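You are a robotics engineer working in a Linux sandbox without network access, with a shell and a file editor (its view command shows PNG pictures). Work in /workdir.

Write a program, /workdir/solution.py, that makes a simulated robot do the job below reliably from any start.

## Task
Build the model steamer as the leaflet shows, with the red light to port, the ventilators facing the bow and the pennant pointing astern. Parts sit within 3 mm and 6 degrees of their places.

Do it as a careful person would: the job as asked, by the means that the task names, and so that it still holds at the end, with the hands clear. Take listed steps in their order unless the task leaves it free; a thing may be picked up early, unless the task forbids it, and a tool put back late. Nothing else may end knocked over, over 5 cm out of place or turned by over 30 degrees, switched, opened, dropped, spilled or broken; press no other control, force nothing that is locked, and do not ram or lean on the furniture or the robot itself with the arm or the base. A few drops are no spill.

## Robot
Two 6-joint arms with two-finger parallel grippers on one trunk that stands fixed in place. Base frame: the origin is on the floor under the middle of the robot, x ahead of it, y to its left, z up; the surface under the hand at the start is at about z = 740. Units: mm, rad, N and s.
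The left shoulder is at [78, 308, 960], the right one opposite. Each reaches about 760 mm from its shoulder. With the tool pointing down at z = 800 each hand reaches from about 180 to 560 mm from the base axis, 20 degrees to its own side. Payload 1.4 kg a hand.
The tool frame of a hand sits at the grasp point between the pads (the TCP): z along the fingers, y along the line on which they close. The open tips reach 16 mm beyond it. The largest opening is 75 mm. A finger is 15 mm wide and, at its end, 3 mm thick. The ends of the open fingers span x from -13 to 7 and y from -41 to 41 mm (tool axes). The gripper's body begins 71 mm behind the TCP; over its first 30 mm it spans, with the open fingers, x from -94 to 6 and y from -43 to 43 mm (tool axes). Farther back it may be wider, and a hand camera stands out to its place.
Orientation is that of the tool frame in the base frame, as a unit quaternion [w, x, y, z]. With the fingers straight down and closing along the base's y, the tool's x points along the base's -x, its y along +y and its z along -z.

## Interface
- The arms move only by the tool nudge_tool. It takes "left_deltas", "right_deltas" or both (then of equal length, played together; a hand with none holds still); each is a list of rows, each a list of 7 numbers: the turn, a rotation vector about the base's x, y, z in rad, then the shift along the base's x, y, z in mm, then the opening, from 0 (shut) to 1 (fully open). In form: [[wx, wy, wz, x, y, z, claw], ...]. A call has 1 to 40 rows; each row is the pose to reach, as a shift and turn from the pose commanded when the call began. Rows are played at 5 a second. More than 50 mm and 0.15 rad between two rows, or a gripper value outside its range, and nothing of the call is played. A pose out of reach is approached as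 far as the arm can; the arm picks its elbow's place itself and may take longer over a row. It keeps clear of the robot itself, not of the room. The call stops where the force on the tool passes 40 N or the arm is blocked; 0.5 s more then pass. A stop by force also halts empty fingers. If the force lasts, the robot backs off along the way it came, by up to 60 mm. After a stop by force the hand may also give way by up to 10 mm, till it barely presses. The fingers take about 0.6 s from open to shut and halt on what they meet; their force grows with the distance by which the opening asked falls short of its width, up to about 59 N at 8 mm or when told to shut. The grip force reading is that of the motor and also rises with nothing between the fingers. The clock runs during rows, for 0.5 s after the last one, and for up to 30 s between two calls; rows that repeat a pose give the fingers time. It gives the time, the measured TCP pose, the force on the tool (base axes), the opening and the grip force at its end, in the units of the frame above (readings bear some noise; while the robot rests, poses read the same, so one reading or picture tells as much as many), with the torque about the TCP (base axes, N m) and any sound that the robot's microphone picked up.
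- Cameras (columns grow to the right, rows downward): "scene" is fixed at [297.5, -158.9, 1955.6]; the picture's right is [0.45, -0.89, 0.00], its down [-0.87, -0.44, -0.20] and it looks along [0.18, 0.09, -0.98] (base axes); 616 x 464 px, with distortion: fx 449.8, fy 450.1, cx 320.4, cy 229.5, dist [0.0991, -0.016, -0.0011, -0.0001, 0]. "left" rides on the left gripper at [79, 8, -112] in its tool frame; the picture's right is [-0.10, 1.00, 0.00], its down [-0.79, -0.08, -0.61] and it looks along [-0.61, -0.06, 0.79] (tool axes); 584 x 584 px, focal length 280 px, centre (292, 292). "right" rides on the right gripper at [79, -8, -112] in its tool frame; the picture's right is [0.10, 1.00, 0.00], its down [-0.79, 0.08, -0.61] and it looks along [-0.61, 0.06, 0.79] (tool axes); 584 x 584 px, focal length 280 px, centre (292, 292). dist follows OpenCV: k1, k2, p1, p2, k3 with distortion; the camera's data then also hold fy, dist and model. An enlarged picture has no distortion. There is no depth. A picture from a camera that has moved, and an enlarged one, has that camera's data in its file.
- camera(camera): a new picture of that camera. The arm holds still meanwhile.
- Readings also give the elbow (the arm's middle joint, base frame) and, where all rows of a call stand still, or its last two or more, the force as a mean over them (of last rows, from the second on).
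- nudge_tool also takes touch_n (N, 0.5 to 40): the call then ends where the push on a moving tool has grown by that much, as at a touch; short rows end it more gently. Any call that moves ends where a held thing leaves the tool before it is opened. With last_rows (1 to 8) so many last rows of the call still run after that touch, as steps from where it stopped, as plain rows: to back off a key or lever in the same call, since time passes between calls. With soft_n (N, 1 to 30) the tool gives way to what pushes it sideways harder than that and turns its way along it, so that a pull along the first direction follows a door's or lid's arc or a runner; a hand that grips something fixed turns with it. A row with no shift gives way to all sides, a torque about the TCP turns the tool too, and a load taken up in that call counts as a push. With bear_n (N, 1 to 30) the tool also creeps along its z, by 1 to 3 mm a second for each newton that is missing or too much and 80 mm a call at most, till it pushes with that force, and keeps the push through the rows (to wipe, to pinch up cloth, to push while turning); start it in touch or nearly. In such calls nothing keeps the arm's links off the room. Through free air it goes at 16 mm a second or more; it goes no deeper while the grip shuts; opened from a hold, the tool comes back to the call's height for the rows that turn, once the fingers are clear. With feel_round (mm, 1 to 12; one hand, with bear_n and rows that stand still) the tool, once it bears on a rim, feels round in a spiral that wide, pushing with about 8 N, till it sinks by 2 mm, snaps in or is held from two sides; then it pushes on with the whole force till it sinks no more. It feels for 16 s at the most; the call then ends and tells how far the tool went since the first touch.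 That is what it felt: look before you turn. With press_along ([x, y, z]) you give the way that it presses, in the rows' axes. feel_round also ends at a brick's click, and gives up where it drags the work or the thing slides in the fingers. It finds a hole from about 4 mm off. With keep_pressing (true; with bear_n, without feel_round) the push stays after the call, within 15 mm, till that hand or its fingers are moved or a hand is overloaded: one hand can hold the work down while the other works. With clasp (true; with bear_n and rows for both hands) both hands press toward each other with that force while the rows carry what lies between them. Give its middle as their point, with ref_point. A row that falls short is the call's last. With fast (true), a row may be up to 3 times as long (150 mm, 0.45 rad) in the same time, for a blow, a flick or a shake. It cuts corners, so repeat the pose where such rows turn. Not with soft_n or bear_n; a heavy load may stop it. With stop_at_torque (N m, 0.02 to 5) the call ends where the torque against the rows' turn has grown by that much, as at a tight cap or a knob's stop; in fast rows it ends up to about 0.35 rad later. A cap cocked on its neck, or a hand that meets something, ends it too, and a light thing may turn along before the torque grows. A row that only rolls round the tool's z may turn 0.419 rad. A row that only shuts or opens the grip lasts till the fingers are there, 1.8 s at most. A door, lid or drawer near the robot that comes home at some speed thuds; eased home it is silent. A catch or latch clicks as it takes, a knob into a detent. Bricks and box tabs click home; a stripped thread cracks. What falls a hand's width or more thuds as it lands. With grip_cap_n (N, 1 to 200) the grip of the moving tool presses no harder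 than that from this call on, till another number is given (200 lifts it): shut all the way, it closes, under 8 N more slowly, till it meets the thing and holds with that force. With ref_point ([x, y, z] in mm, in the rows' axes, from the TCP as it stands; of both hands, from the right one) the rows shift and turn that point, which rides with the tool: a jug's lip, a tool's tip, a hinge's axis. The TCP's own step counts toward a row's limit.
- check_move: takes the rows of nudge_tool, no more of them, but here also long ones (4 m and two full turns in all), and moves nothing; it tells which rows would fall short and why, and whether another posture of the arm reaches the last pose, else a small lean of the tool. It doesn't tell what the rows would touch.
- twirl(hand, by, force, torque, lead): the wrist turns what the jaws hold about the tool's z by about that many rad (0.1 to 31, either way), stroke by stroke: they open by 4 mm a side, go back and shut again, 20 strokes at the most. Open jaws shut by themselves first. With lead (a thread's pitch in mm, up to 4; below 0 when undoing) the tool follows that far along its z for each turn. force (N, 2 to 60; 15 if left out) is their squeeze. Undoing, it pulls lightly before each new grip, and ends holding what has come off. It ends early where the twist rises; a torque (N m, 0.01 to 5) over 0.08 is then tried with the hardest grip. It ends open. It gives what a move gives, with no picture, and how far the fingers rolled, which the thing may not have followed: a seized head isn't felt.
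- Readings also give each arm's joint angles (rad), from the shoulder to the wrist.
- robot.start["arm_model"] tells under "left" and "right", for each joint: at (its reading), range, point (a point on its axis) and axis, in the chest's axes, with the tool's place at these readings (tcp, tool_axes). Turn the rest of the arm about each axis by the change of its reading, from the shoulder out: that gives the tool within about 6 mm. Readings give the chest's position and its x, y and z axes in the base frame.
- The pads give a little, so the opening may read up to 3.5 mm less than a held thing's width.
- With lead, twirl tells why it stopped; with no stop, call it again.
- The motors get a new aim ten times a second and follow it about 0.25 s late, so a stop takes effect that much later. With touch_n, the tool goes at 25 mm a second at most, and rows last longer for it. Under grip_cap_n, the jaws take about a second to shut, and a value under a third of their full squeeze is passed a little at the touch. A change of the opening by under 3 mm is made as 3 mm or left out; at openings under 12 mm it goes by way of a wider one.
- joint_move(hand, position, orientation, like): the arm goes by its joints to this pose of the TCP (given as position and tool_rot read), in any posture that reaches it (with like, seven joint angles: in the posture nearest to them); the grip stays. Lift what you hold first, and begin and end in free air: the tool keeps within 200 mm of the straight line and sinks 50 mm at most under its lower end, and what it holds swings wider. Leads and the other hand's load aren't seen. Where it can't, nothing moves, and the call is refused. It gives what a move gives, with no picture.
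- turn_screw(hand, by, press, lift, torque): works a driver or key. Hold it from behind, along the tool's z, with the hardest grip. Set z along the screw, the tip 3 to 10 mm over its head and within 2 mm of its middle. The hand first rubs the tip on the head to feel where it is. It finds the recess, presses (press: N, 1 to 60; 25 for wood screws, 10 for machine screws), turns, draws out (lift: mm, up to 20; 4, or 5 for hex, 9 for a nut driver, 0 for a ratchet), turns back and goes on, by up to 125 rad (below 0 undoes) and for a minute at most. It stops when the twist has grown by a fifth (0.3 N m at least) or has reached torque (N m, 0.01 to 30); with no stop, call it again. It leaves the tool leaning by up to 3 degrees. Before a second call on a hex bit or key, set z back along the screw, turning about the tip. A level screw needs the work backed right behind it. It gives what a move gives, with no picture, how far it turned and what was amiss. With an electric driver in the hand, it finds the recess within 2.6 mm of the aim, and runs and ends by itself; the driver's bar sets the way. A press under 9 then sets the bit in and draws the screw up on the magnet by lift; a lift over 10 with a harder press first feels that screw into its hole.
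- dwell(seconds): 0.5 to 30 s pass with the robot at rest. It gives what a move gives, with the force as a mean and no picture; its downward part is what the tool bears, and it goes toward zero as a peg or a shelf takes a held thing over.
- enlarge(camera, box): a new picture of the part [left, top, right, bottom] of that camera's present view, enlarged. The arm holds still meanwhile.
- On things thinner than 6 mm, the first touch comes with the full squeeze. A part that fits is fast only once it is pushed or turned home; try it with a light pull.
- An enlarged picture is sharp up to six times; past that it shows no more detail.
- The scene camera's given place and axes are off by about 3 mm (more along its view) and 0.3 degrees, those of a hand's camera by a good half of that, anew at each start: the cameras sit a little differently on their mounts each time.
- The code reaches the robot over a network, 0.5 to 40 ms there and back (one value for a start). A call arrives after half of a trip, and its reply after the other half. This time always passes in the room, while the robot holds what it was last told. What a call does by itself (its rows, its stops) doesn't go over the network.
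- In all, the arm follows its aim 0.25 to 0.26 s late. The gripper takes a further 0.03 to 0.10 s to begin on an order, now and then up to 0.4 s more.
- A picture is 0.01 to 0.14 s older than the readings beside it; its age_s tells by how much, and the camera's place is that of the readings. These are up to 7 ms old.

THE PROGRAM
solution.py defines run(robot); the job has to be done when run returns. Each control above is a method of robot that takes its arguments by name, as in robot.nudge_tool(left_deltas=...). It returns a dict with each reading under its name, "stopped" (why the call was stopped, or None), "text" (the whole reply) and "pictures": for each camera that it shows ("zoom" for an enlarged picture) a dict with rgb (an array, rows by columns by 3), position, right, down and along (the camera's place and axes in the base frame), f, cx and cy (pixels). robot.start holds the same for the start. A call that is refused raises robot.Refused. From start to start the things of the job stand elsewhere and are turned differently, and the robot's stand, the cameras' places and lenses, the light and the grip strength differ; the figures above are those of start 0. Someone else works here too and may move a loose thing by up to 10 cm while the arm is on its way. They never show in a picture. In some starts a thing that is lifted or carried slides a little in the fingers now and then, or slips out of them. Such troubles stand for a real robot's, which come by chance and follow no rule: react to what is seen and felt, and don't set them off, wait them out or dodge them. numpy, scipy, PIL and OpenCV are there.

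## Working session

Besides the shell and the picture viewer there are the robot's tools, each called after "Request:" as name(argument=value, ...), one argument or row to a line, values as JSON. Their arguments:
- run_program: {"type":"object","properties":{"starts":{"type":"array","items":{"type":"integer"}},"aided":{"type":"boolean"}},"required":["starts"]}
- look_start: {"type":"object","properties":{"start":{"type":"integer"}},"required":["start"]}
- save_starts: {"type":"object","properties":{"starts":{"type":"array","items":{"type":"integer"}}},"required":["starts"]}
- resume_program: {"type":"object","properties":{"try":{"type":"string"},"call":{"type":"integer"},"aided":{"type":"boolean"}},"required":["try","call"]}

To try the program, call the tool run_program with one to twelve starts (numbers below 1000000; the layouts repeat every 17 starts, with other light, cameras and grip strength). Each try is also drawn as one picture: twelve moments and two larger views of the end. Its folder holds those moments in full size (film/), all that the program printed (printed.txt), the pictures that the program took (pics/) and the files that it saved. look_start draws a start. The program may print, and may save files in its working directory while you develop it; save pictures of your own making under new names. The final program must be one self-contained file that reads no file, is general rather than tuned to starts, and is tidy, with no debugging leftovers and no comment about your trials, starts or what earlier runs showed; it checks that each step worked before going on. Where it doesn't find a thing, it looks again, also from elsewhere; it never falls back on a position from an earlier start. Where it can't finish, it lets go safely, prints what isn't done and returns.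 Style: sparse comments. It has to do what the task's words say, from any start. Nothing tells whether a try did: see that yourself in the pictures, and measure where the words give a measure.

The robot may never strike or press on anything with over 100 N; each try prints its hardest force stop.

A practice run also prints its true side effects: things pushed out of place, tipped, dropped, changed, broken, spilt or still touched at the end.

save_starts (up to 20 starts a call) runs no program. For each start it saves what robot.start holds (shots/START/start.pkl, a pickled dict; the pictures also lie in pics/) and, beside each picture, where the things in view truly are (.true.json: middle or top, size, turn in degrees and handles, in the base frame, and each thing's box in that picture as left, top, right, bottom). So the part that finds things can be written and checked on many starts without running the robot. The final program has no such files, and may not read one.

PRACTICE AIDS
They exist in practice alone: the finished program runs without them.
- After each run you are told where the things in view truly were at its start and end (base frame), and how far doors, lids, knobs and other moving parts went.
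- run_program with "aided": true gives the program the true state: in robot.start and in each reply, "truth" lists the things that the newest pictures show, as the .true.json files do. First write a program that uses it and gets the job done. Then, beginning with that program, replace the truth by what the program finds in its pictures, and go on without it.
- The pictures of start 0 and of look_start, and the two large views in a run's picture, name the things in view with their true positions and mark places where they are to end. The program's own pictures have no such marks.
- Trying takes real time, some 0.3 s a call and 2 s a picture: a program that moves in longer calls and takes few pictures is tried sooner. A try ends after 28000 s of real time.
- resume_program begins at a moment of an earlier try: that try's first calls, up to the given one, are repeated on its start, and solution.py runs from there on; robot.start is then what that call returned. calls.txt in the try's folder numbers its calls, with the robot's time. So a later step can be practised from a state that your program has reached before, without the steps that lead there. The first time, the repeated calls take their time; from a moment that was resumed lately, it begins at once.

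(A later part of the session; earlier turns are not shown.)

```bash
cd /workdir; cat src/k_act.py
```

```text
# ---------------------------------------------------------------- taking and setting a part


def look(site, arm, point, radius):
    """A close picture of a point, after a wide one unless the arm has stood still since it found itself."""
    if arm.oriented:
        return [arm.zoom(point, radius)]
    pics = [arm.shoot(), arm.zoom(point, radius)]
    orient(site, arm, pics)
    return pics


def carrier_fit(site, arm, pic, carrier, point):
    """Fits what carries a part to a picture; gives the fit, if it is good, and the carrier's own doubt."""
    shape, T = carrier
    own = (vague(0.1, 0.2) if shape is site.slipway else vague(1, (2, 2, 0.4)) if shape is site.kinds['foremast'].shape
           else vague((0.3, 0.3, 1), (0.5, 0.5, 0.25)))
    fit = sight(arm, [pic], [carrier], point, own, [body for body in site.blockers() if body[0] is not shape], 2.5)
    mark('carrier', hand=arm.hand, support=fit.support, count=fit.count, x=motion(fit.move, point))  #D
    return fit if fit.support > 0.3 and fit.count > 20 else None, own


def look_by(site, arm, carrier, point, radius):
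    """A close picture in which the carrier shows where it is believed to be; an empty list if it does not show."""
    pic = look(site, arm, point, radius)[-1]
    fit, _ = carrier_fit(site, arm, pic, carrier, point)
    if fit:
        pic.T = inv(fit.move) @ pic.T
    return [pic] if fit or arm.oriented else []


def at_rest(kind, T, ground):
    """The nearest pose in which the part lies flat on the ground, if there is one."""
    ups = np.vstack([kind.same[:, :3, :3] @ rest[2, :3] for rest in kind.rests]) @ T[:3, :3].T
    up = ups[ups[:, 2].argmax()]
    turn = rotmat(unit(np.cross(up, UP)) * math.acos(min(1.0, up[2])))
    flat = laid(kind, (turn @ T[:3, :3])[None], apply(T, kind.shape.centre)[:2], ground)[0]
    return flat if up[2] > 0.9 and abs(apply(flat - T, kind.shape.centre)[2]) < 8 else None


def stances(site, part, T, ground):
    """Ways in which a part near a pose can really stand: the pose, a pivot, the doubt about that, and how likely it is."""
    middle, flat = apply(T, part.shape.centre), at_rest(part.kind, T, ground)
    found = [(T, middle, vague(4, 2.5), -0.08 if uneven(part.kind, T, ground) else -0.22)]
    if flat is not None:
        found.append((flat, middle, vague((0.2, 0.2, 6), (2.5, 2.5, 0.2)), 0.0))
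    for socket, lead, owner in site.sockets(part.name):
        if norm((socket - T)[:3, 3]) < 12 and T[2, 2] > 0.9:
            pivot = socket[:3, 3] + UP * lead / 2
            found.append((pose(socket[:3, 3], rz(yaw_of(T))), pivot, vague((1, 1, 6), (0.4, 0.4, 0.3)), 0.03))
            if part.name == 'flagstaff' != owner:
                lean = leaning_in(socket, math.atan2(T[1, 2], T[0, 2]))
                leant = lean @ pose(socket[:3, 3], rz(yaw_of(inv(lean) @ T)))
                found.append((leant, pivot, vague((1.5, 1.5, 10), (0.8, 0.8, 0.4), leant[:3, :3]), 0.05))
    return found


def refit(site, arm, pics, part):
    """Finds a loose part afresh near where it was; if it is not there, it is struck off."""
    site.parts.remove(part)
    ground, views = site.room(surveyed=True), [View(site, pic) for pic in (pics[-1], *part.witness)]
    middle, eye, blockers = part.middle(), pics[-1].T[:3, 3], site.blockers()
    for view in views:
        view.cover([(p.shape, p.T) for p in site.lying()])
    upright = standing(site, views, part.name, part.T[:3, 3])
    starts = [part.T, *upright, *guesses(site, views, part.kind, middle, middle - eye, ground)]
    best = max(refined(site, views, part.name, starts), key=lambda find: (find.sure, find.score))
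    found = min(best.T @ part.kind.same, key=lambda T: norm(T[:3, :3] - part.T[:3, :3]))
    options = [(T, pivot, own, bonus + extra) for near, extra in [(part.T, 0.04)] + [(found, 0.0)] * bool(best.sure) + [(T, 0.0) for T in upright if part.kind.spins]
               for T, pivot, own, bonus in stances(site, part, near, ground)]
    fits = [sight(arm, pics + part.witness, [(part.shape, T)], pivot, own, blockers, 2.5, **ONE_PART) for T, pivot, own, _ in options]
    most = max(1, *[fit.count for fit in fits])
    fit, (T, pivot, own, _) = max(zip(fits, options), key=lambda both: both[0].support * (both[0].count / most) ** 0.3 + both[1][3])
    mark('refit', name=part.name, sure=best.sure, fits=[(f.support, f.count, o[3]) for f, o in zip(fits, options)], support=fit.support)  #D
    if fit.support < (0.4 if best.sure else 0.55) or fit.count < 15:
        note('  refit', best.sure, round(fit.support, 2), fit.count)  #D
        site.strike_off(part)
        raise Trouble(f'the {part.name} is not where it was')
    part.T = accept(arm, pics, fit, pivot, own) @ T
    site.parts.append(part)


def spin_of(part, T, pivot):
    """A degree's turn about the part's own axis, if it can turn so on its seat and that shows."""
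    return np.r_[T[:3, 2], np.cross(T[:3, 2], pivot - T[:3, 3])] * DEG * part.kind.spins


def held_fits(site, arm, pics):
    """Fits of the held part to its own hand's pictures, the likeliest first; each says how unlikely its slide is."""
    part, hand = arm.held, arm.pose()
    T, R, pivot = hand @ arm.grip, hand[:3, :3], apply(hand, (0, 0, 8))
    axes, blockers = np.kron(np.eye(2), R), site.blockers([part])
    down, pitch, roll = np.r_[0, 0, 0, unit(R[:, 1] * R[2, 1] - UP)], np.r_[R[:, 1], 0, 0, 0] * DEG, np.r_[R[:, 2], 0, 0, 0] * DEG
    spin = spin_of(part, T, pivot)
    firm = axes @ arm.grip_doubt @ axes.T + vague(0.5, 0.25) + np.outer(spin, spin)
    slid = firm + vague((2, 5, 2), (1.5, 0.3, 1.5), R) + 9 * np.outer(down, down) + 100 * np.outer(spin, spin)
    astray = firm + vague((15, 25, 15), (7, 1, 7), R)
    turn = min(6, 3 / norm(apply(T, part.shape.points) - pivot, axis=1).max() / DEG)

    def fitted(doubt, odds, start, reach=2.0):
        fit = align(pics, [(part.shape, T)], pivot, np.linalg.inv(doubt), blockers, reach, start, **ONE_PART)
        x = motion(fit.move, pivot)
        fit.cost, fit.doubt = odds + x @ np.linalg.solve(doubt, x) / 2, axes.T @ np.linalg.solve(np.eye(6) + doubt @ fit.info, doubt) @ axes
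        fit.odds = odds  #D
        return fit
    starts = [*[k * down for k in (-3, 0, 3, 7)], *[k * turn * pitch for k in (-2, -1, 1, 2)], *[k * spin for k in (-24, -10, 10, 24) if spin.any()]]
    fits = [fitted(firm, 0, None), *[fitted(slid, 3, start) for start in starts]]
    most = max(fit.count for fit in fits)
    if max(fit.support for fit in fits) < 0.55 and fits[0].count > 50:
        starts = [a * pitch + k * down for a in (-45, -30, -18, -9, 0, 9, 18, 30, 45) for k in (-6, 0, 6, 12)]
        starts += [a * pitch + b * roll for a in (-15, 0, 15) for b in (-35, -18, 18, 35)]
        fits += [fitted(astray, 6, start, 3.0) for start in starts]
    for fit in fits:
        fit.score = 30 * fit.support * min(1, fit.count / max(most, 60)) ** 0.5 * min(1, fits[0].count / 100) - fit.cost
    return sorted(fits, key=lambda fit: -fit.score), fits[0]


def fit_from_aside(site, arm, T, pics):
    """Corrects by the other hand's picture what a held part's own camera sees badly: its distance, pitch and spin."""
    part, hand = arm.held, arm.pose()
    pivot, bodies, blockers = apply(hand, (0, 0, 8)), [(part.shape, T)], site.blockers([part])
    ways = np.array([np.r_[0, 0, 0, unit(pivot - arm.camera()[:3, 3])], np.r_[hand[:3, 1], 0, 0, 0] * DEG, spin_of(part, T, pivot)])

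    def fitted(doubts, odds, start):
        prior = np.linalg.inv(vague(0.5, 0.4) + ways.T @ np.diag(np.square(doubts)) @ ways)
        fit = align(pics, bodies, pivot, prior, blockers, 1.8, start, **ONE_PART)
        fit.cost = odds + motion(fit.move, pivot) @ prior @ motion(fit.move, pivot) / 2
        return fit
    fits = [fitted((2, 1.5, 3), 0, k * ways[0]) for k in (0, -2.5, 2.5, -5, 5)]
    if part.name in RACK_HOLES or part.kind.spins:
        grid = itertools.product(range(-9, 10), np.arange(-21, 22, 1.5), range(-40, 41, 8) if part.kind.spins else [0])
        starts = best_moves(pics[0], bodies, pivot, blockers, np.array(list(grid)) @ ways, 12, 7)
        fits += [fitted((4, 8, 16), 2.5, start) for start in starts]
    for fit in fits:
        fit.score = 30 * fit.support * min(1, fit.count / max(fits[0].count, 1)) ** 0.5 - fit.cost
    return max(fits, key=lambda fit: fit.score)


def find_held(site, arm, pics, aside=()):
    """Measures how the held part sits in the fingers; it is taken to have slid only where the pictures clearly say so."""
    T = arm.pose() @ arm.grip
    fits, firm = held_fits(site, arm, pics)
    fit, side = fits[0], None
    if aside:
        some = [firm] if fit is firm and fit.support > 0.55 else [firm, *[other for other in fits[:5] if other is not firm]]
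        sides = [fit_from_aside(site, arm, other.move @ T, aside) for other in some]
        weight = min(1, sides[0].count / 80)
        fit, side = max(zip(some, sides), key=lambda both: both[0].score + weight * both[1].score * min(1, both[1].count / max(sides[0].count, 1)))
        mark('aside', name=arm.held.name, support=side.support, count=side.count, x=motion(side.move, T[:3, 3]), overruled=fit is not fits[0])  #D
    confirmed = side is not None and side.support > 0.45 and side.count > 15
    x = motion(fit.move, apply(arm.pose(), (0, 0, 8))); R = arm.pose()[:3, :3]  #D
    mark('held', name=arm.held.name, support=fit.support, count=fit.count, x=np.r_[R.T @ x[:3] / DEG, R.T @ x[3:]], odds=fit.odds, first=firm.support)  #D
    if fit.support < 0.33 and fit.count > 30 and not confirmed:
        note('  held?', round(fit.support, 2), fit.count)  #D
        return False
    arm.held.T = (side.move if confirmed else np.eye(4)) @ fit.move @ T
    arm.grip, arm.grip_doubt = inv(arm.pose()) @ arm.held.T, fit.doubt
    return True


def tolerance(turn, shift, R=np.eye(3)):
    """Scales an error so that these degrees and mm along the axes R count as one."""
    return np.kron(np.eye(2), R.T) / np.r_[np.broadcast_to(turn, 3) * DEG, np.broadcast_to(shift, 3)][:, None]


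def exceeds(A, B, degrees, mm):
    change = gap(A, B)
    return norm(change[:3]) > degrees * DEG or norm(change[3:]) > mm


def let_go(arm, opening):
    if arm.held:
        arm.held.T, arm.held.refusals, arm.held = arm.pose() @ arm.grip, 0, None
    arm.play([arm.aim], opening)
    arm.glide(arm.pose() @ pose((0, 0, -BACK)))


def pick(site, move, step):
    """Takes the part, unless a close look shows that it lies otherwise than planned, or is home already."""
    arm, part = move.arm, move.part
    planned, rise = move.start.T @ move.grasp, move.start.station.lead
    site.travel(arm, arm.solve(planned @ pose((0, 0, -BACK))), site.room(), move.start.opening)
    refit(site, arm, look(site, arm, part.middle(), max(40, 1.15 * part.shape.radius)), part)
    truth(site, part, 'lying')  #D
    if home_already(site, arm, part, step):
        return
    T = part.T @ move.start.turn @ move.grasp
    slack = np.clip(move.start.free / 2, 2.5, 6) * (1 + part.changes / 2)
    if exceeds(planned, T, 1.5 * slack, slack) or leeway(arm.solve(T)) < 0:
        note('  changed', gap(planned, T) / (DEG, DEG, DEG, 1, 1, 1))  #D
        part.changes += 1
        return
    part.changes, part.witness, spare = 0, [], (move.start.opening - move.width) / 2
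    for back, within in ((24, (3, min(spare / 2, 2.5), 6)), (0, (1.8, min(spare / 1.5, 2.5), 1.8))):
        arm.glide(T @ pose((0, 0, -back)))
        arm.trim(np.eye(4), T @ pose((0, 0, -back)), tolerance(2.5, within, T[:3, :3]), 6)
    if move.width < 12 and part.T[2, 2] < 0.5:
        over = apply(arm.pose(), site.hand.corners(arm.width))[:, 2].min() - apply(part.T, part.shape.points)[:, 2].min()
        arm.follow([arm.lowered(np.clip(over + 1, 0.1, 4))], 2.5, free=False)
    off = gap(np.eye(4), inv(T) @ arm.pose())
    if norm(off[3:]) > 5:
        let_go(arm, None)
        raise Trouble(f'the fingers did not get round the {part.name}')
    leaning = abs(move.grasp[2, 1]) > 0.08 and abs(T[2, 1]) > 0.08
    arm.play([arm.aim], 0, grip_cap_n=30 if leaning else 200)
    mark('pick', name=part.name, off=np.r_[off[:3] / DEG, off[3:]], width=arm.width, expected=move.width, lean=T[2, 1])  #D
    if arm.width < max(2.5, 0.6 * move.width - 2) or arm.width > move.width + 5:
        note('  width', arm.width)  #D
        let_go(arm, move.start.opening)
        raise Trouble(f'the {part.name} is not between the fingers')
    off = gap(np.eye(4), inv(T) @ arm.pose()) * (0, 1, 0, 1, 0, 1)
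    part.T = part.T @ move.start.turn
    arm.held, arm.grip = part, inv(move.grasp @ pose(off[3:], rotmat(off[:3])))
    arm.grip_doubt, before = vague((1.5, 2.5, 1.5), (1.2, 0.5, 1.2)), arm.pose()
    arm.grasp = move.grasp
    arm.glide(shifted(before, UP * (rise + HOVER)))
    middle = apply(arm.pose() @ arm.grip, part.shape.centre)
    if not find_held(site, arm, [arm.shoot(), arm.zoom(middle, max(30, part.shape.radius))]) and rise < 5:
        arm.follow([arm.solve(before)], 8.0, free=False)
        let_go(arm, move.start.opening)
        raise Trouble(f'the {part.name} cannot be made out in the fingers')


def aim_at(site, arm, station, goal):
    """Looks at the held part and at what is to carry it; gives the part's goal as now seen."""
    part = arm.held
    foot = apply(arm.pose(), arm.grip[:3, 3])
    top = min(part.shape.high[2], 80 if part.name in RACK_HOLES else 45)
    radius = max(38, norm(part.shape.high[:2]) + 12, (norm(foot - goal[:3, 3]) + top) / 2 + 8)
    middle = (goal[:3, 3] + foot + top * UP) / 2
    pics = look(site, arm, middle, radius)
    if not station.lead:
        find_held(site, arm, pics)
        return goal
    shape, T = site.carrier(station.step) if station.step is not None else (site.slipway, site.ship)
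    entry = goal[:3, 3] + UP * station.lead
    fit, own = carrier_fit(site, arm, pics[-1], (shape, T), entry)
    if not fit and not arm.oriented:
        raise Trouble('the ship cannot be made out')
    move = accept(arm, pics, fit, entry, own) if fit else np.eye(4)
    if not find_held(site, arm, pics, look_by(site, arm.mate.onlooker(), (shape, move @ T), middle, min(radius, 60))):
        raise Trouble(f'the {part.name} cannot be made out in the fingers')
    return pose(goal[:3, 3] + apply(move, entry) - entry, move[:3, :3] @ goal[:3, :3])


class Search:
    """Where the seat may really lie, about the place where it was seen."""

    def __init__(self, ray):
        self.spots = np.mgrid[-6:6.1:0.5, -6:6.1:0.5].reshape(2, -1).T
        along = self.spots @ ray
        self.chance = (1 + (along / 2.2) ** 2 + ((self.spots ** 2).sum(1) - along ** 2) / 1.7 ** 2) ** -2.5
        self.catch = np.exp(-(norm(self.spots[:, None] - self.spots, axis=2) / 1.7) ** 2)

    def best(self):
        return np.r_[self.spots[(self.catch @ self.chance).argmax()], 0]

    def missed(self, spot):
        self.chance *= 1 - 0.8 * np.exp(-(norm(self.spots - spot, axis=1) / 1.4) ** 4)


def insert(site, move, planned):
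    """Brings the held part onto its pegs or into its hole; where it rests on them, it lifts and tries beside."""
    arm, kind, station = move.arm, move.part.kind, move.goal.station
    lead, grip, goal, search = station.lead, arm.grip, planned, None
    spin = 20 if kind.round else 50 / kind.pegs_apart if kind.pegs_apart else 1.5
    yielding = lead > 20 and not kind.pegs_apart

    def foot():
        return apply(arm.pose(), arm.grip[:3, 3])

    def height():
        return foot()[2] - goal[2, 3]

    def entered(depth, within):
        return height() < lead - depth and norm((foot() - goal[:3, 3])[:2]) < within
    for attempt in range(10):
        if attempt % 3 == 0 or exceeds(grip, arm.grip, 4, 5):
            arm.glide(shifted(goal, UP * (lead + 9)) @ inv(arm.grip))
            goal = aim_at(site, arm, station, planned)
        if exceeds(grip, arm.grip, 7, 9):
            arm.glide(shifted(arm.pose(), UP * HOVER))
            return False
        search = search or Search(unit((goal - arm.camera())[:2, 3]))
        if height() < lead + 3:
            arm.follow([arm.lowered(height() - lead - 8)], 4.0)
        slope = arm.jacobian(foot())[3:, 1]
        slope /= slope[2]
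        within = tolerance((2, 2, spin), (0.7, 0.7, 4))
        within[3:5, 5] = -slope[:2] / 0.7
        n = site.robot.n  #D
        arm.trim(arm.grip, shifted(goal, UP * (lead - 1) + slope * 9 + search.best()), within, 8)
        landing = (foot() - goal[:3, 3] - slope * (height() - lead + 1))[:2]
        e0, n = gap(goal, arm.pose() @ arm.grip), site.robot.n - n  #D
        truth(site, move.part, 'hover', arm)  #D
        arm.press(arm.lowered(height() - lead + 7), foot(), 2.0, 1.6 if attempt else 0.8)
        e1 = gap(goal, arm.pose() @ arm.grip)  #D
        mark('peck', name=move.part.name, step=station.step, attempt=attempt, lead=lead, aside=search.best(), landing=landing, e0=e0, e1=e1, trims=n, q=arm.q, goal=goal)  #D
        note(f'  peck {attempt} n{n} lead {lead} land', landing.round(1), 'rot', (e0[:3] / DEG).round(1), f'h {e0[5]:.0f} ->', e1[3:].round(1))  #D
        if entered(2.5, 7 if yielding else 5):
            x, y = goal[:2, 3] + landing if yielding else foot()[:2]
            for _ in range(2 + int(lead / 20)):
                q = arm.solve(pose((x, y, goal[2, 3] + max(station.drop - 1, height() - 15)), goal[:3, :3]) @ inv(arm.grip))
                if height() > station.drop + 3 and leeway(q) > -4:
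                    arm.press(q, foot(), 1.5, 0.8)
            e3 = gap(goal, arm.pose() @ arm.grip)  #D
            deep = yielding and height() < lead - 9
            goal = aim_at(site, arm, station, planned)
            note(f'  in drop {station.drop} h {e3[5]:.1f} seen', (gap(goal, arm.pose() @ arm.grip) / (DEG, DEG, DEG, 1, 1, 1)).round(1))  #D
            if entered(9, 11) if deep else entered(3.6, 3) and tilt_of(arm.pose() @ arm.grip) < 12 * DEG:
                return True
            arm.glide(shifted(arm.pose(), UP * (lead + 9 - height())))
        search.missed(landing)
    move.part.refusals += 1
    raise Trouble(f'the {move.part.name} does not go home')


def measure(site, arm, part, step):
    """Fits a part to its seat in a picture from each hand; gives the seat, the fit and how far off the part is."""
    T = min(site.seat(step) @ part.kind.same, key=lambda T: norm(T[:3, :3] - part.T[:3, :3]))
    foot, middle, lead = T[:3, 3], apply(T, part.shape.centre), LEAFLET[step][4]
    pics = [pic for eye in (arm, arm.mate.onlooker()) for pic in look_by(site, eye, site.carrier(step), middle, max(38, 1.1 * part.shape.radius))]
    if not pics:
        raise Trouble('the ship cannot be made out')
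    prior = spread((1.5, 1.5, 1.5 if part.kind.pegs_apart else 8), (0.8, 0.8, 3))
    starts = [np.zeros(6), *[np.r_[0, 0, 0, UP * h] for h in (3, min(6, lead), min(12, lead))]]
    starts += [np.r_[UP * a * DEG, 0, 0, 0] for a in (-30, -12, 12, 30) if part.kind.spins]
    fits = [align(pics + part.witness, [(part.shape, T)], foot, prior, site.blockers([part]), 2.0, start, **ONE_PART) for start in starts]
    fit = max(fits, key=lambda fit: fit.support * fit.count ** 0.25 * (1.06 if fit is fits[0] else 1))
    off = motion(fit.move, foot)
    mark('seated', name=part.name, step=step, support=fit.support, count=fit.count, off=off, cams=[pic.T for pic in pics], T=T)  #D
    note(f'  seated {part.name} sup {fit.support:.2f} n {fit.count} v{len(pics)}', (off / (DEG, DEG, DEG, 1, 1, 1)).round(1))  #D
    return T, fit, max(norm(off[3:]) / 2.3, norm(off[:2]) / (4.5 * DEG), abs(off[2]) / (4 * DEG) * (not part.kind.round))


def seated(site, arm, part, step):
    """Tells whether a part is seen home on its seat and turned the right way, and notes that."""
    T, fit, off = measure(site, arm, part, step)
    clear = fit.support > 0.36 and fit.count > 15
    part.T, part.step = (T, step) if clear and off < 1 else (fit.move @ T if clear else part.T, None)
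    part.witness *= part.step is None
    note('  NOT home') if part.step is None else 0  #D
    return part.step is not None


def home_already(site, arm, part, step):
    return part.name == LEAFLET[step][0] and not exceeds(part.T, site.seat(step), 360, 3) and seated(site, arm, part, step)


def look_down(site, part, step):
    """Finds the flagstaff from above, where its lean and its pennant show best, and keeps that picture for the pick."""
    arm, room = min(site.arms, key=lambda arm: norm(part.middle() - arm.foot[:3, 3])), site.room()
    site.park(arm.mate, WATCHING)
    site.travel(arm, site.viewpoint(arm, part.middle(), 180, room, 10), room)
    pics = look(site, arm, part.middle(), 70)
    refit(site, arm, pics, part)
    note('  from above', apply(inv(site.ship), part.T[:3, 3]), f'lean {tilt_of(part.T) / DEG:.0f} yaw {yaw_of(inv(site.ship) @ part.T) / DEG:.0f}', site.robot.n)  #D
    if not home_already(site, arm, part, step):
        part.witness = pics[-1:] * arm.oriented


def place(site, move):
    """Carries the held part to the move's goal and leaves it there, unless it has slid and needs a new plan."""
    arm, part, station = move.arm, move.part, move.goal.station
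    planned, grip = move.goal.T @ move.grasp @ arm.grip, arm.grip
    site.travel(arm, arm.solve(shifted(planned, UP * (station.lead + HOVER)) @ inv(arm.grip)), site.room())
    goal = aim_at(site, arm, station, planned)
    if exceeds(grip, arm.grip, 3, 3.5):
        note('  slid', gap(grip, arm.grip) / (DEG, DEG, DEG, 1, 1, 1))  #D
        return
    if not station.lead:
        arm.glide(shifted(goal, UP * 5) @ inv(arm.grip))
        arm.trim(arm.grip, shifted(goal, UP * 5), tolerance((2, 2, 5), (3, 3, 2.5)), 4)
        arm.follow([arm.lowered(gap(goal, arm.pose() @ arm.grip)[5] + 2.5)], 2.5, free=False)
    elif not insert(site, move, planned):
        return
    let_go(arm, move.goal.opening)
    if station.step is None:
        site.stopovers[part.name] += 1
        part.T = shifted(station.after.T @ move.goal.turn, (part.T - goal)[:3, 3] * (1, 1, 0) * (not station.lead))
    else:
        part.T = move.goal.T
        if part.name != 'flagstaff':
            seated(site, arm, part, station.step)
        truth(site, part, 'placed')  #D
```

```bash
cd /workdir; cat src/l_job.py src/h_find.py src/zdev.py
```

```text
# ---------------------------------------------------------------- the job


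def scene_views(site):
    """Views of the fixed camera with the arms where they hide least; the first call also finds the ship."""
    eye, table = site.overviews[0].T[:3, 3], np.mgrid[280:720:20.0, -560:560:20.0, 770:771].reshape(3, -1).T
    for arm in site.arms:
        options = [(swing, *ASIDE[1:]) for swing in (65, 78, 45, 25, 5)]
        site.park(arm, max(options, key=lambda angles: unhidden(eye, table, arm.links(arm.posture(angles))).sum()))
    whole = site.overview(site.robot.camera(camera='scene')['pictures']['scene'])
    if site.ship is None:
        site.overviews.append(whole)
        ship, camera, support = find_ship(site, site.overviews)
        note('ship', ship[:3, 3], round(yaw_of(ship) / DEG, 1), round(support, 2))  #D
        if support < 0.2:
            raise Trouble('the hull is not in sight')
        site.ship, site.scene = ship, camera @ inv(whole.T)
    whole.T, pics = site.scene @ whole.T, []
    for X in (-380, -20, 340):
        uv = whole.project(apply(site.ship, box(X - 200, X + 200, -300, 200, 0, 30)))[0]
        half = np.minimum(0.44 * (np.ptp(uv, axis=0) / whole.size).max(), 0.5) * whole.size
        centre = np.clip((uv.min(0) + uv.max(0)) / 2, half, whole.size - half)
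        reply = site.robot.enlarge(camera='scene', box=[int(v) for v in (*(centre - half), *(centre + half))])
        pics.append(site.overview(reply['pictures']['zoom']))
    fit = align(pics, [(shape, T) for shape, T in site.fixtures()], site.ship[:3, 3], spread(1, 8), [(site.belly, site.ship, 0.0)], 6)
    site.scene = inv(fit.move) @ site.scene if fit.support > 0.3 else site.scene
    for pic in pics:
        pic.T = site.scene @ pic.T
    return [View(site, pic) for pic in pics]


def hand_views(site, arm, place, distance, tilt, turn=0):
    """Views of a hand's camera over a place in the ship's axes."""
    room = site.room()
    try:
        site.travel(arm, site.viewpoint(arm, apply(site.ship, place), distance, room, tilt, turn), room, OPEN)
    except (Trouble, site.robot.Refused):
        return []
    pics = [arm.shoot(), *[arm.enlarge(np.array([u, 0.25]) * arm.size, arm.size / 4) for u in (0.27, 0.73)]]
    if not arm.fingers_found:
        arm.fingers_found = find_fingers(site, arm, [pics[0], arm.zoom(arm.pose()[:3, 3], 52)])
        for pic in pics:
            arm.mount_picture(pic)
    orient(site, arm, pics)
    return [View(site, pic) for pic in pics]


def missing(site):
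    names = [row[0] for row in LEAFLET]
    for part in site.parts:
        names.remove(part.name)
    return names


def survey(site):
    """Looks over the whole table, by turns from two sets of places, and finds the loose parts anew."""
    site.surveys += 1
    views = scene_views(site)
    spots = [((-110, -170, 0), 380, 0, 0), ((-380, -190, 0), 380, 0, 0), ((-370, 60, 0), 380, 15, 0), ((-60, 0, 85), 300, 45, 25)]
    if site.surveys % 2 == 0:
        spots = [((-60, -210, 0), 300, 15, -30), ((-270, -220, 0), 300, 10, 30), ((-460, -150, 0), 300, 10, -30),
                 ((-330, 90, 0), 320, 30, -30), ((-480, 70, 0), 320, 25, 20), ((-110, 30, 85), 300, 20, 0)]
    for arm in site.arms:
        site.park(arm.mate)
        for (X, Y, Z), distance, tilt, turn in spots:
            views += hand_views(site, arm, (X * arm.side, Y, Z), distance, tilt, turn * arm.side)
    site.former, site.mislaid = [part for part in site.parts if part.step is None], []
    site.parts = [part for part in site.parts if part.step is not None]
    doubtful = discover(site, views, missing(site))
    for part in site.former + [Part(find.name, site.kinds[find.name], find.T) for find in doubtful if site.surveys > 1]:
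        taken = [p.middle() for p in site.parts] + site.struck.get(part.name, []) * (part not in site.former)
        if part.name in missing(site) and all(norm(part.middle() - place) > 15 for place in taken):
            site.parts.append(part)
            note('  kept', part.name, part in site.former, part.middle())  #D
    site.surveyed, site.former = True, []
    note('survey: missing', missing(site)); survey_truth(site)  #D


def look_around(site, name, place):
    """Looks for a missing part near a place, from several sides."""
    X, Y, Z = apply(inv(site.ship), place)
    arm, views, count = site.arms[0 if place[1] > 0 else 1], [], missing(site).count(name)
    for arm, distance, tilt, turn in ((arm, 330, 10, 0), (arm, 280, 30, 35), (arm, 280, 30, -35), (arm.mate, 380, 30, 0)):
        if missing(site).count(name) >= max(count, 1):
            site.park(arm.mate)
            views += hand_views(site, arm, (X, Y, min(max(Z - 20, 0), 85)), distance, tilt, turn * arm.side)
            discover(site, views, [name])
    note('look_around: missing', missing(site))  #D


def search(site):
    """Looks for parts where they went missing, else everywhere."""
    if site.mislaid:
        look_around(site, *site.mislaid.pop())
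    elif site.surveys < 8:
        survey(site)


def steady(site):
    """After a trouble: notes a part that has left the fingers, and lifts one that is still held."""
    for arm in site.arms:
        part = arm.held
        if part:
            part.T, part.refusals = arm.pose() @ arm.grip, part.refusals + 1
            with contextlib.suppress(Trouble, site.robot.Refused):
                arm.play([arm.aim] * 3, 0)
                arm.glide(shifted(arm.pose(), UP * (lead_of(site, part) + 10)))
            if arm.width < 2.5:
                site.strike_off(part)
                arm.held = None


def attempt(site, action, *arguments):
    """Tells whether an action went through."""
    try:
        action(site, *arguments)
        return True
    except (Trouble, site.robot.Refused, ValueError) as trouble:
        note('TROUBLE', site.robot.n, trouble if not isinstance(trouble, ValueError) else traceback.format_exc())  #D
        steady(site)
        return False


def next_move(site, step):
    """The cheapest first move of a step, or one that clears the way for it."""
    parts = [part for part in site.parts if part.name == LEAFLET[step][0] and part.step is None]
    moves = [move for move in (plan(site, part, step) for part in parts) if move]
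    if moves:
        return min(moves, key=lambda move: move.cost)
    for part in parts:
        others = [p for p in site.parts if p.step is None and p is not part]
        for other in sorted(others, key=lambda p: norm(p.middle() - part.middle()) - p.shape.radius)[:3]:
            move = norm(other.middle() - part.middle()) < other.shape.radius + 110 and plan_aside(site, other, part.middle())
            if move:
                return move
    return next(filter(None, (plan_aside(site, part, part.middle()) for part in parts)), None)


def next_move_in_hand(site, arm, step, move):
    """The move for a held part: the one begun if it still does, else a new way to its seat, else one to set it down."""
    part = arm.held
    move = move and part.refusals < 2 and revised(site, move)
    if not move:
        site.failed[part.name].append(arm.grasp)
    wanted = step is not None and part.name == LEAFLET[step][0] and part.refusals < 2
    return move or wanted and plan(site, part, step) or plan_aside(site, part)


def carry_out(site, move, step):
    site.park(move.arm.mate, WATCHING)
    note('STEP', step, 'n', site.robot.n, 'hold' if move.arm.held else 'pick', describe(site, move))  #D
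    place(site, move) if move.arm.held else pick(site, move, step)


def done(site, step):
    return any(part.step == step for part in site.parts)


def do_step(site, step):
    """Tries until the step's part is seen on its seat."""
    name, move, unplanned = LEAFLET[step][0], None, 0
    site.stopovers[name], site.failed[name] = 0, []
    for _ in range(30):
        holder = next((arm for arm in site.arms if arm.held), None)
        for part in [] if holder else site.parts[:]:
            if part.name == name == 'flagstaff' and part.step is None and not part.witness:
                attempt(site, look_down, part, step)
        loose = [part for part in site.parts if part.name == name and part.step is None]
        if done(site, step) or unplanned > 2:
            break
        if not holder and not loose:
            attempt(site, search)
            continue
        move = next_move_in_hand(site, holder, step, move) if holder else next_move(site, step)
        if move is None:
            note('NO PLAN', name)  #D
            unplanned += 1
            for part in [] if holder else loose:
                site.strike_off(part)
        elif not attempt(site, carry_out, move, step) and not holder:
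            site.failed[move.part.name].append(move.grasp)


def inspect(site, arm):
    """Looks over one half of the steamer; a part that is plainly off its seat counts as loose again."""
    room = site.room()
    site.park(arm.mate, WATCHING)
    site.travel(arm, site.viewpoint(arm, apply(site.ship, (-70 * arm.side, 0, 130)), 260, room, 25), room, OPEN)
    for part in site.parts:
        mine = (site.ship[1, 3] - part.T[1, 3]) * arm.side < 0
        if mine and part.step is not None and all(row[1] != part.name and part.step for row in LEAFLET):
            T, fit, off = measure(site, arm, part, part.step)
            if fit.count > 30 and (fit.support < 0.25 or fit.support > 0.5 and off > 1.3):
                note('INSPECT: off', part.name)  #D
                part.T, part.step = fit.move @ T, None


def build(site):
    """Takes the leaflet's stages in their order, and none before the last one is whole."""
    for stage in STAGES:
        for step in 2 * stage:
            do_step(site, step)
        if not all(done(site, step) for step in stage):
            return


def clear_hands(site):
    for arm in site.arms:
        for _ in range(6):
            move = arm.held and plan_aside(site, arm.held)
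            if move:
                attempt(site, place, move)
        attempt(site, Site.park, arm)


def run(robot):
    site = Site(robot)
    if any(attempt(site, survey) for _ in range(3)):
        build(site)
        if not any(arm.held for arm in site.arms):
            for arm in site.arms:
                attempt(site, inspect, arm)
            build(site)
        clear_hands(site)
    undone = [row[0] for step, row in enumerate(LEAFLET) if not done(site, step)]
    print('Not in place: ' + ', '.join(undone) if undone else 'The steamer is built.')


# ---------------------------------------------------------------- finding the ship and the parts


def level(T, z):
    return pose((*T[:2, 3], z), rz(yaw_of(T)))


def find_ship(site, pics):
    """The ship's pose from the green board in pictures of the scene camera, and that camera's true pose."""
    x, y = np.mgrid[100:1100:3.0, -800:800:3.0]
    green = np.zeros(x.shape, np.uint8)
    for pic in pics:
        uv = pic.project(np.dstack([x, y, np.full_like(x, MAT_TOP)]))[0]
        r, g, b = (pic.sample(uv) * pic.inside(uv)[..., None]).transpose(2, 0, 1)
        green |= cv2.morphologyEx(((g > 1.17 * r + 2) & (g > 1.03 * b)).astype(np.uint8), cv2.MORPH_OPEN, np.ones((4, 4)))
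    size = (round((MAT[1] - MAT[0]) / 3), round((MAT[3] - MAT[2]) / 3))
    guesses = []
    for angle in range(0, 180, 2):
        turn = cv2.getRotationMatrix2D((x.shape[1] / 2, x.shape[0] / 2), angle, 1) + [[0, 0, 50], [0, 0, 150]]
        turned = cv2.warpAffine(green.astype(np.float32), turn, (x.shape[1] + 100, x.shape[0] + 300))
        score = sum(cv2.boxFilter(turned, -1, (size[0] + k, size[1] + k), normalize=False) for k in (-6, -3, 0))
        _, most, _, at = cv2.minMaxLoc(score)
        column, row = cv2.invertAffineTransform(turn) @ (*at, 1)
        guesses.append((most, pose((100 + 3 * row, -800 + 3 * column, MAT_TOP), rz((90 - angle) * DEG))))
    middle = max(guesses, key=lambda guess: guess[0])[1]
    fits = []
    for turn, shift in itertools.product((0, math.pi), (0, -15, 15)):
        T = middle @ pose(R=rz(turn)) @ pose((shift, -(MAT[2] + MAT[3]) / 2, 0))
        fit = align(pics, [(site.slipway, T)], T[:3, 3], spread((0.3, 0.3, 3), (15, 15, 5)), [(site.belly, T, 0.0)], 20)
        fits.append((fit.support, fit.move @ T))
    support, seen = max(fits, key=lambda fit: fit[0])
    ship = level(seen, MAT_TOP)
    return ship, ship @ inv(seen) @ pics[0].T, support


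def view_centre(site, pic):
    """The point of the ship or the table that the middle of a picture shows."""
    ray, eye = unit(pic.rays(pic.size * (0.5, 0.35))), pic.T[:3, 3]
    return eye + ray * np.clip((eye[2] - MAT_TOP - 40) / max(-ray[2], 0.1), 100, 500)


def sight(arm, pics, bodies, pivot, own, blockers, reach=3.0, start=None, **care):
    """Fits bodies, themselves doubtful by own, to an arm's pictures."""
    return align(pics, bodies, pivot, np.linalg.inv(arm.doubt(pivot) + own), blockers, reach, start, **care)


def accept(arm, pics, fit, pivot, own):
    """Shares out a fitted motion between the arm's belief and the bodies; gives the bodies' share."""
    doubt, before = arm.doubt(pivot), arm.camera()
    share = doubt @ np.linalg.solve(doubt + own, motion(fit.move, pivot))
    arm.learn(inv(twist(share, pivot)) @ before, pivot, np.linalg.solve(np.eye(6) + fit.info @ own, fit.info))
    for pic in pics:
        arm.mount_picture(pic)
    return arm.camera() @ inv(before) @ fit.move


def vague(turn, shift, R=np.eye(3)):
    return np.linalg.inv(spread(turn, shift, R))


def hunt(arm, pic, bodies, pivot, own, blockers):
    """Fits bodies to a picture from many beginnings."""
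    doubt, wrist, rng = arm.doubt(pivot), apply(arm.pose(), -WRIST_TO_TCP), np.random.default_rng(0)

    def best_of(starts, *others):
        fits = [sight(arm, [pic], bodies, pivot, own, blockers, 14 * norm(pivot - pic.T[:3, 3]) / pic.f, x) for x in starts]
        return max([*fits, *others], key=lambda fit: fit.support * fit.count ** 0.25)
    steps = np.linspace(-1, 1, 15) * min(12 * DEG, 2.5 * math.sqrt(np.trace(doubt[:3, :3])))
    turns = np.array(list(itertools.product(steps, steps, steps, [0], [0], [0])))
    fit = best_of([None, *[motion(twist(x, wrist), pivot) for x in best_moves(pic, bodies, wrist, blockers, turns, 18)]])
    for tries in range(10):
        if fit.support < 0.62 or not tries:
            scatter = np.linalg.solve(np.eye(6) + doubt @ fit.info / 1500, doubt)
            fit = best_of(rng.multivariate_normal(motion(fit.move, pivot), (scatter + scatter.T) / 2, 4), fit)
    return fit


def convincing(fit):
    """The support that a fit needs where it goes against what was believed."""
    return np.interp(fit.count, (300, 1000), (0.55, 0.42))


def orient(site, arm, pics):
    """Tells the arm where it is from the ship in its pictures, the widest first."""
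    pivot, own = view_centre(site, pics[0]), vague(0.05, 0.15)
    bodies, blockers = site.fixtures(), site.blockers(fixtures=False)
    pixel = norm(pivot - pics[0].T[:3, 3]) / pics[0].f

    def fitted(lost):
        fit = (hunt(arm, pics[0], bodies, pivot, own, blockers) if lost
               else sight(arm, pics[:1], bodies, pivot, own, blockers, 12 * pixel))
        fit = sight(arm, pics, bodies, pivot, own, blockers, 3 * pixel, motion(fit.move, pivot))
        x = motion(fit.move, pivot)
        return fit, x @ np.linalg.solve(arm.doubt(pivot) + own, x)
    fit, surprise = fitted(np.trace(arm.doubt(pivot)[:3, :3]) > (1.2 * DEG) ** 2)
    if fit.count > 40 and (fit.support < 0.5 or surprise > 30):
        kept = arm.cov
        arm.cov = kept + np.diag(np.r_[arm.DOUBT[:15] ** 2 / 6, np.zeros(15)])
        again = fitted(True)
        note('  lost?', round(fit.support, 2), round(surprise), round(again[0].support, 2))  #D
        if again[0].support > max(convincing(again[0]), fit.support + (0.06 if surprise < 25 else -0.02)):
            fit, surprise = again
        else:
            arm.cov = kept
    good = fit.count > 40 and fit.support > (0.35 if surprise < 25 else convincing(fit))
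    mark('orient', support=fit.support, count=fit.count, surprise=surprise, good=good)  #D
    note('  orient', round(fit.support, 2), fit.count, round(surprise), good) if surprise > 25 or not good and fit.count > 40 else 0  #D
    if good:
        accept(arm, pics, fit, pivot, own)
    arm.oriented = good


def find_fingers(site, arm, pics):
    """Tells the arm how its camera sits, from the open fingers in its pictures."""
    T = arm.pose()
    bodies = [(blade, T @ pose((-0.9, side * (arm.width / 2 + 0.2), -0.6))) for blade, side in zip(site.hand.blades, (1, -1))]
    prior = np.linalg.inv(arm.doubt(T[:3, 3], False))
    for pic in pics:
        pic.hand = []
    fit = align(pics[:1], bodies, T[:3, 3], prior, reach=4.5)
    fit = align(pics, bodies, T[:3, 3], prior, reach=1.2, start=motion(fit.move, T[:3, 3]))
    if fit.support > 0.3:
        info = np.linalg.solve(np.eye(6) + fit.info @ vague(0.4, 0.3), fit.info)
        arm.learn(inv(fit.move) @ pics[0].T, T[:3, 3], info, False)
    for pic in pics:
        arm.mount_picture(pic)
    note('fingers', arm.hand, round(fit.support, 2), arm.error[arm.MOUNT][3:])  #D
    return fit.support > 0.3
import pickle, time, traceback
np.set_printoptions(suppress=True, precision=2, linewidth=200)
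LOG = []; SITE = []; RNG = np.random.default_rng(); CAP = 1500
_NOTES = open('notes.txt', 'w')
def note(*a):
    print(*a, file=_NOTES, flush=True)
def watch(site): SITE.append(site)
def snapshot():
    if not SITE: return None
    s = SITE[0]
    return dict(ship=s.ship, scene=s.scene, surveyed=s.surveyed, parts=[(p.name, p.T.copy(), p.step) for p in s.parts],
                arms=[dict(error=a.error.copy(), cov=a.cov.copy(), q=a.q.copy(), lost=a.lost, width=a.width, mount=a.mount, grip=a.grip, grip_doubt=a.grip_doubt,
                           held=s.parts.index(a.held) if a.held in s.parts else None) for a in s.arms])
class Logged:
    def __init__(s, robot):
        s._r = robot; s.start = robot.start; s.truth = {}; s.t = 0; s.n = 0; s.npic = 0; s.Refused = robot.Refused; s.all = []
        s.see(robot.start)
    def see(s, r):
        if 'truth' in r:
            s.truth = r['truth']
            if s.n < 60: s.all += [t for t in r['truth'] if not any(o['name'] == t['name'] and math.dist(o['centre'], t['centre']) < 8 for o in s.all)]
        s.t = r.get('t', s.t)
    def __getattr__(s, name):
        def call(**kw):
            snap = snapshot() if name in ('camera', 'enlarge') else None
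            r = getattr(s._r, name)(**kw)
            s.see(r); s.n += 1
            if r.get('pictures'): s.npic += 1
            LOG.append(dict(call=name, kw=kw, n=s.n, snap=snap, pics=list(r.get('pictures') or {}), r={k: v for k, v in r.items() if k not in ('pictures', 'text')}))
            if r.get('stopped'): note('   STOP', s.n, name, r['stopped'])
            if s.n > CAP: raise KeyboardInterrupt('too many calls')
            return r
        return call
def mark(tag, **kw):
    LOG.append(dict(call='mark', tag=tag, pics=[], at=SITE[0].robot.n, **kw))
NAMES={'long saloon':'saloon','brass binnacle':'binnacle','red side light':'red light','green side light':'green light','cowl ventilator':'ventilator','lookout barrel':'lamp'}
def true_ship(site):
    fm=[t for t in site.robot.all if t['name']=='foremast']
    return pose((fm[0]['centre'][0]+240,fm[0]['centre'][1]+230,750),rz(-math.pi/2)) if fm else None
def truth(site, part, tag, arm=None, pool=None):
    ts=[t for t in (pool or site.robot.truth or []) if NAMES.get(t['name'],t['name'])==part.name]
    S=true_ship(site)
    if not ts or S is None: return
    T=inv(site.ship)@(arm.pose()@arm.grip if arm else part.T);mid=apply(T,part.shape.centre)
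    t=min(ts,key=lambda t:norm(apply(inv(S),t['centre'])-mid));c=apply(inv(S),t['centre'])
    dy=0 if part.kind.round or t['tilt']>20 else wrap((t['yaw']*DEG+math.pi/2+math.pi*(part.name=='flagstaff')-yaw_of(T))*len(part.kind.same))/len(part.kind.same)/DEG
    mark('truth',name=part.name,what=tag,d=c-mid,dy=dy,tilt=t['tilt'])
    if norm(c-mid)>(4 if tag=='survey' else 2.5) or abs(dy)>(8 if tag=='survey' else 3) or abs(t['tilt']-tilt_of(T)/DEG)>(8 if tag=='survey' else 3):
        note(f'   truth-belief {tag} {part.name}',(c-mid).round(1),f"dyaw {dy:.0f} tilt {t['tilt']}/{tilt_of(T)/DEG:.0f} at",c.round())
def survey_truth(site):
    if site.robot.n<70:
        for p in site.parts: truth(site,p,'survey',pool=site.robot.all)
def describe(site,m):
    G=m.grasp;a=m.arm;T0=m.start.T@G;T1=m.goal.T@G
    return f"{m.part.name} {a.hand[0]} w{m.width:.0f} t{180-tilt_of(T0)/DEG:.0f}>{180-tilt_of(T1)/DEG:.0f} ln{math.asin(T1[2,1])/DEG:.0f} e{a.solve(T0)[2]/DEG:.0f}/{a.solve(T1)[2]/DEG:.0f} fr{m.start.free:.0f}/{m.goal.free:.0f} c{m.cost:.0f}"+('' if m.goal.station.step is not None else f' ->{apply(inv(site.ship),m.goal.T[:3,3]).round()}t{tilt_of(m.goal.T)/DEG:.0f}')
_run = run
def run(robot):
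    robot = Logged(robot); t0 = time.process_time()
    try:
        (globals().get('main') or _run)(robot)
    except BaseException:
        print(traceback.format_exc()[-700:]); note(traceback.format_exc())
    print('calls', robot.n, 'pics', robot.npic, 't', robot.t, 'cpu', round(time.process_time() - t0), 'MB', __import__('resource').getrusage(0).ru_maxrss // 1024)
    pickle.dump(LOG, open('log.pkl', 'wb'))
```

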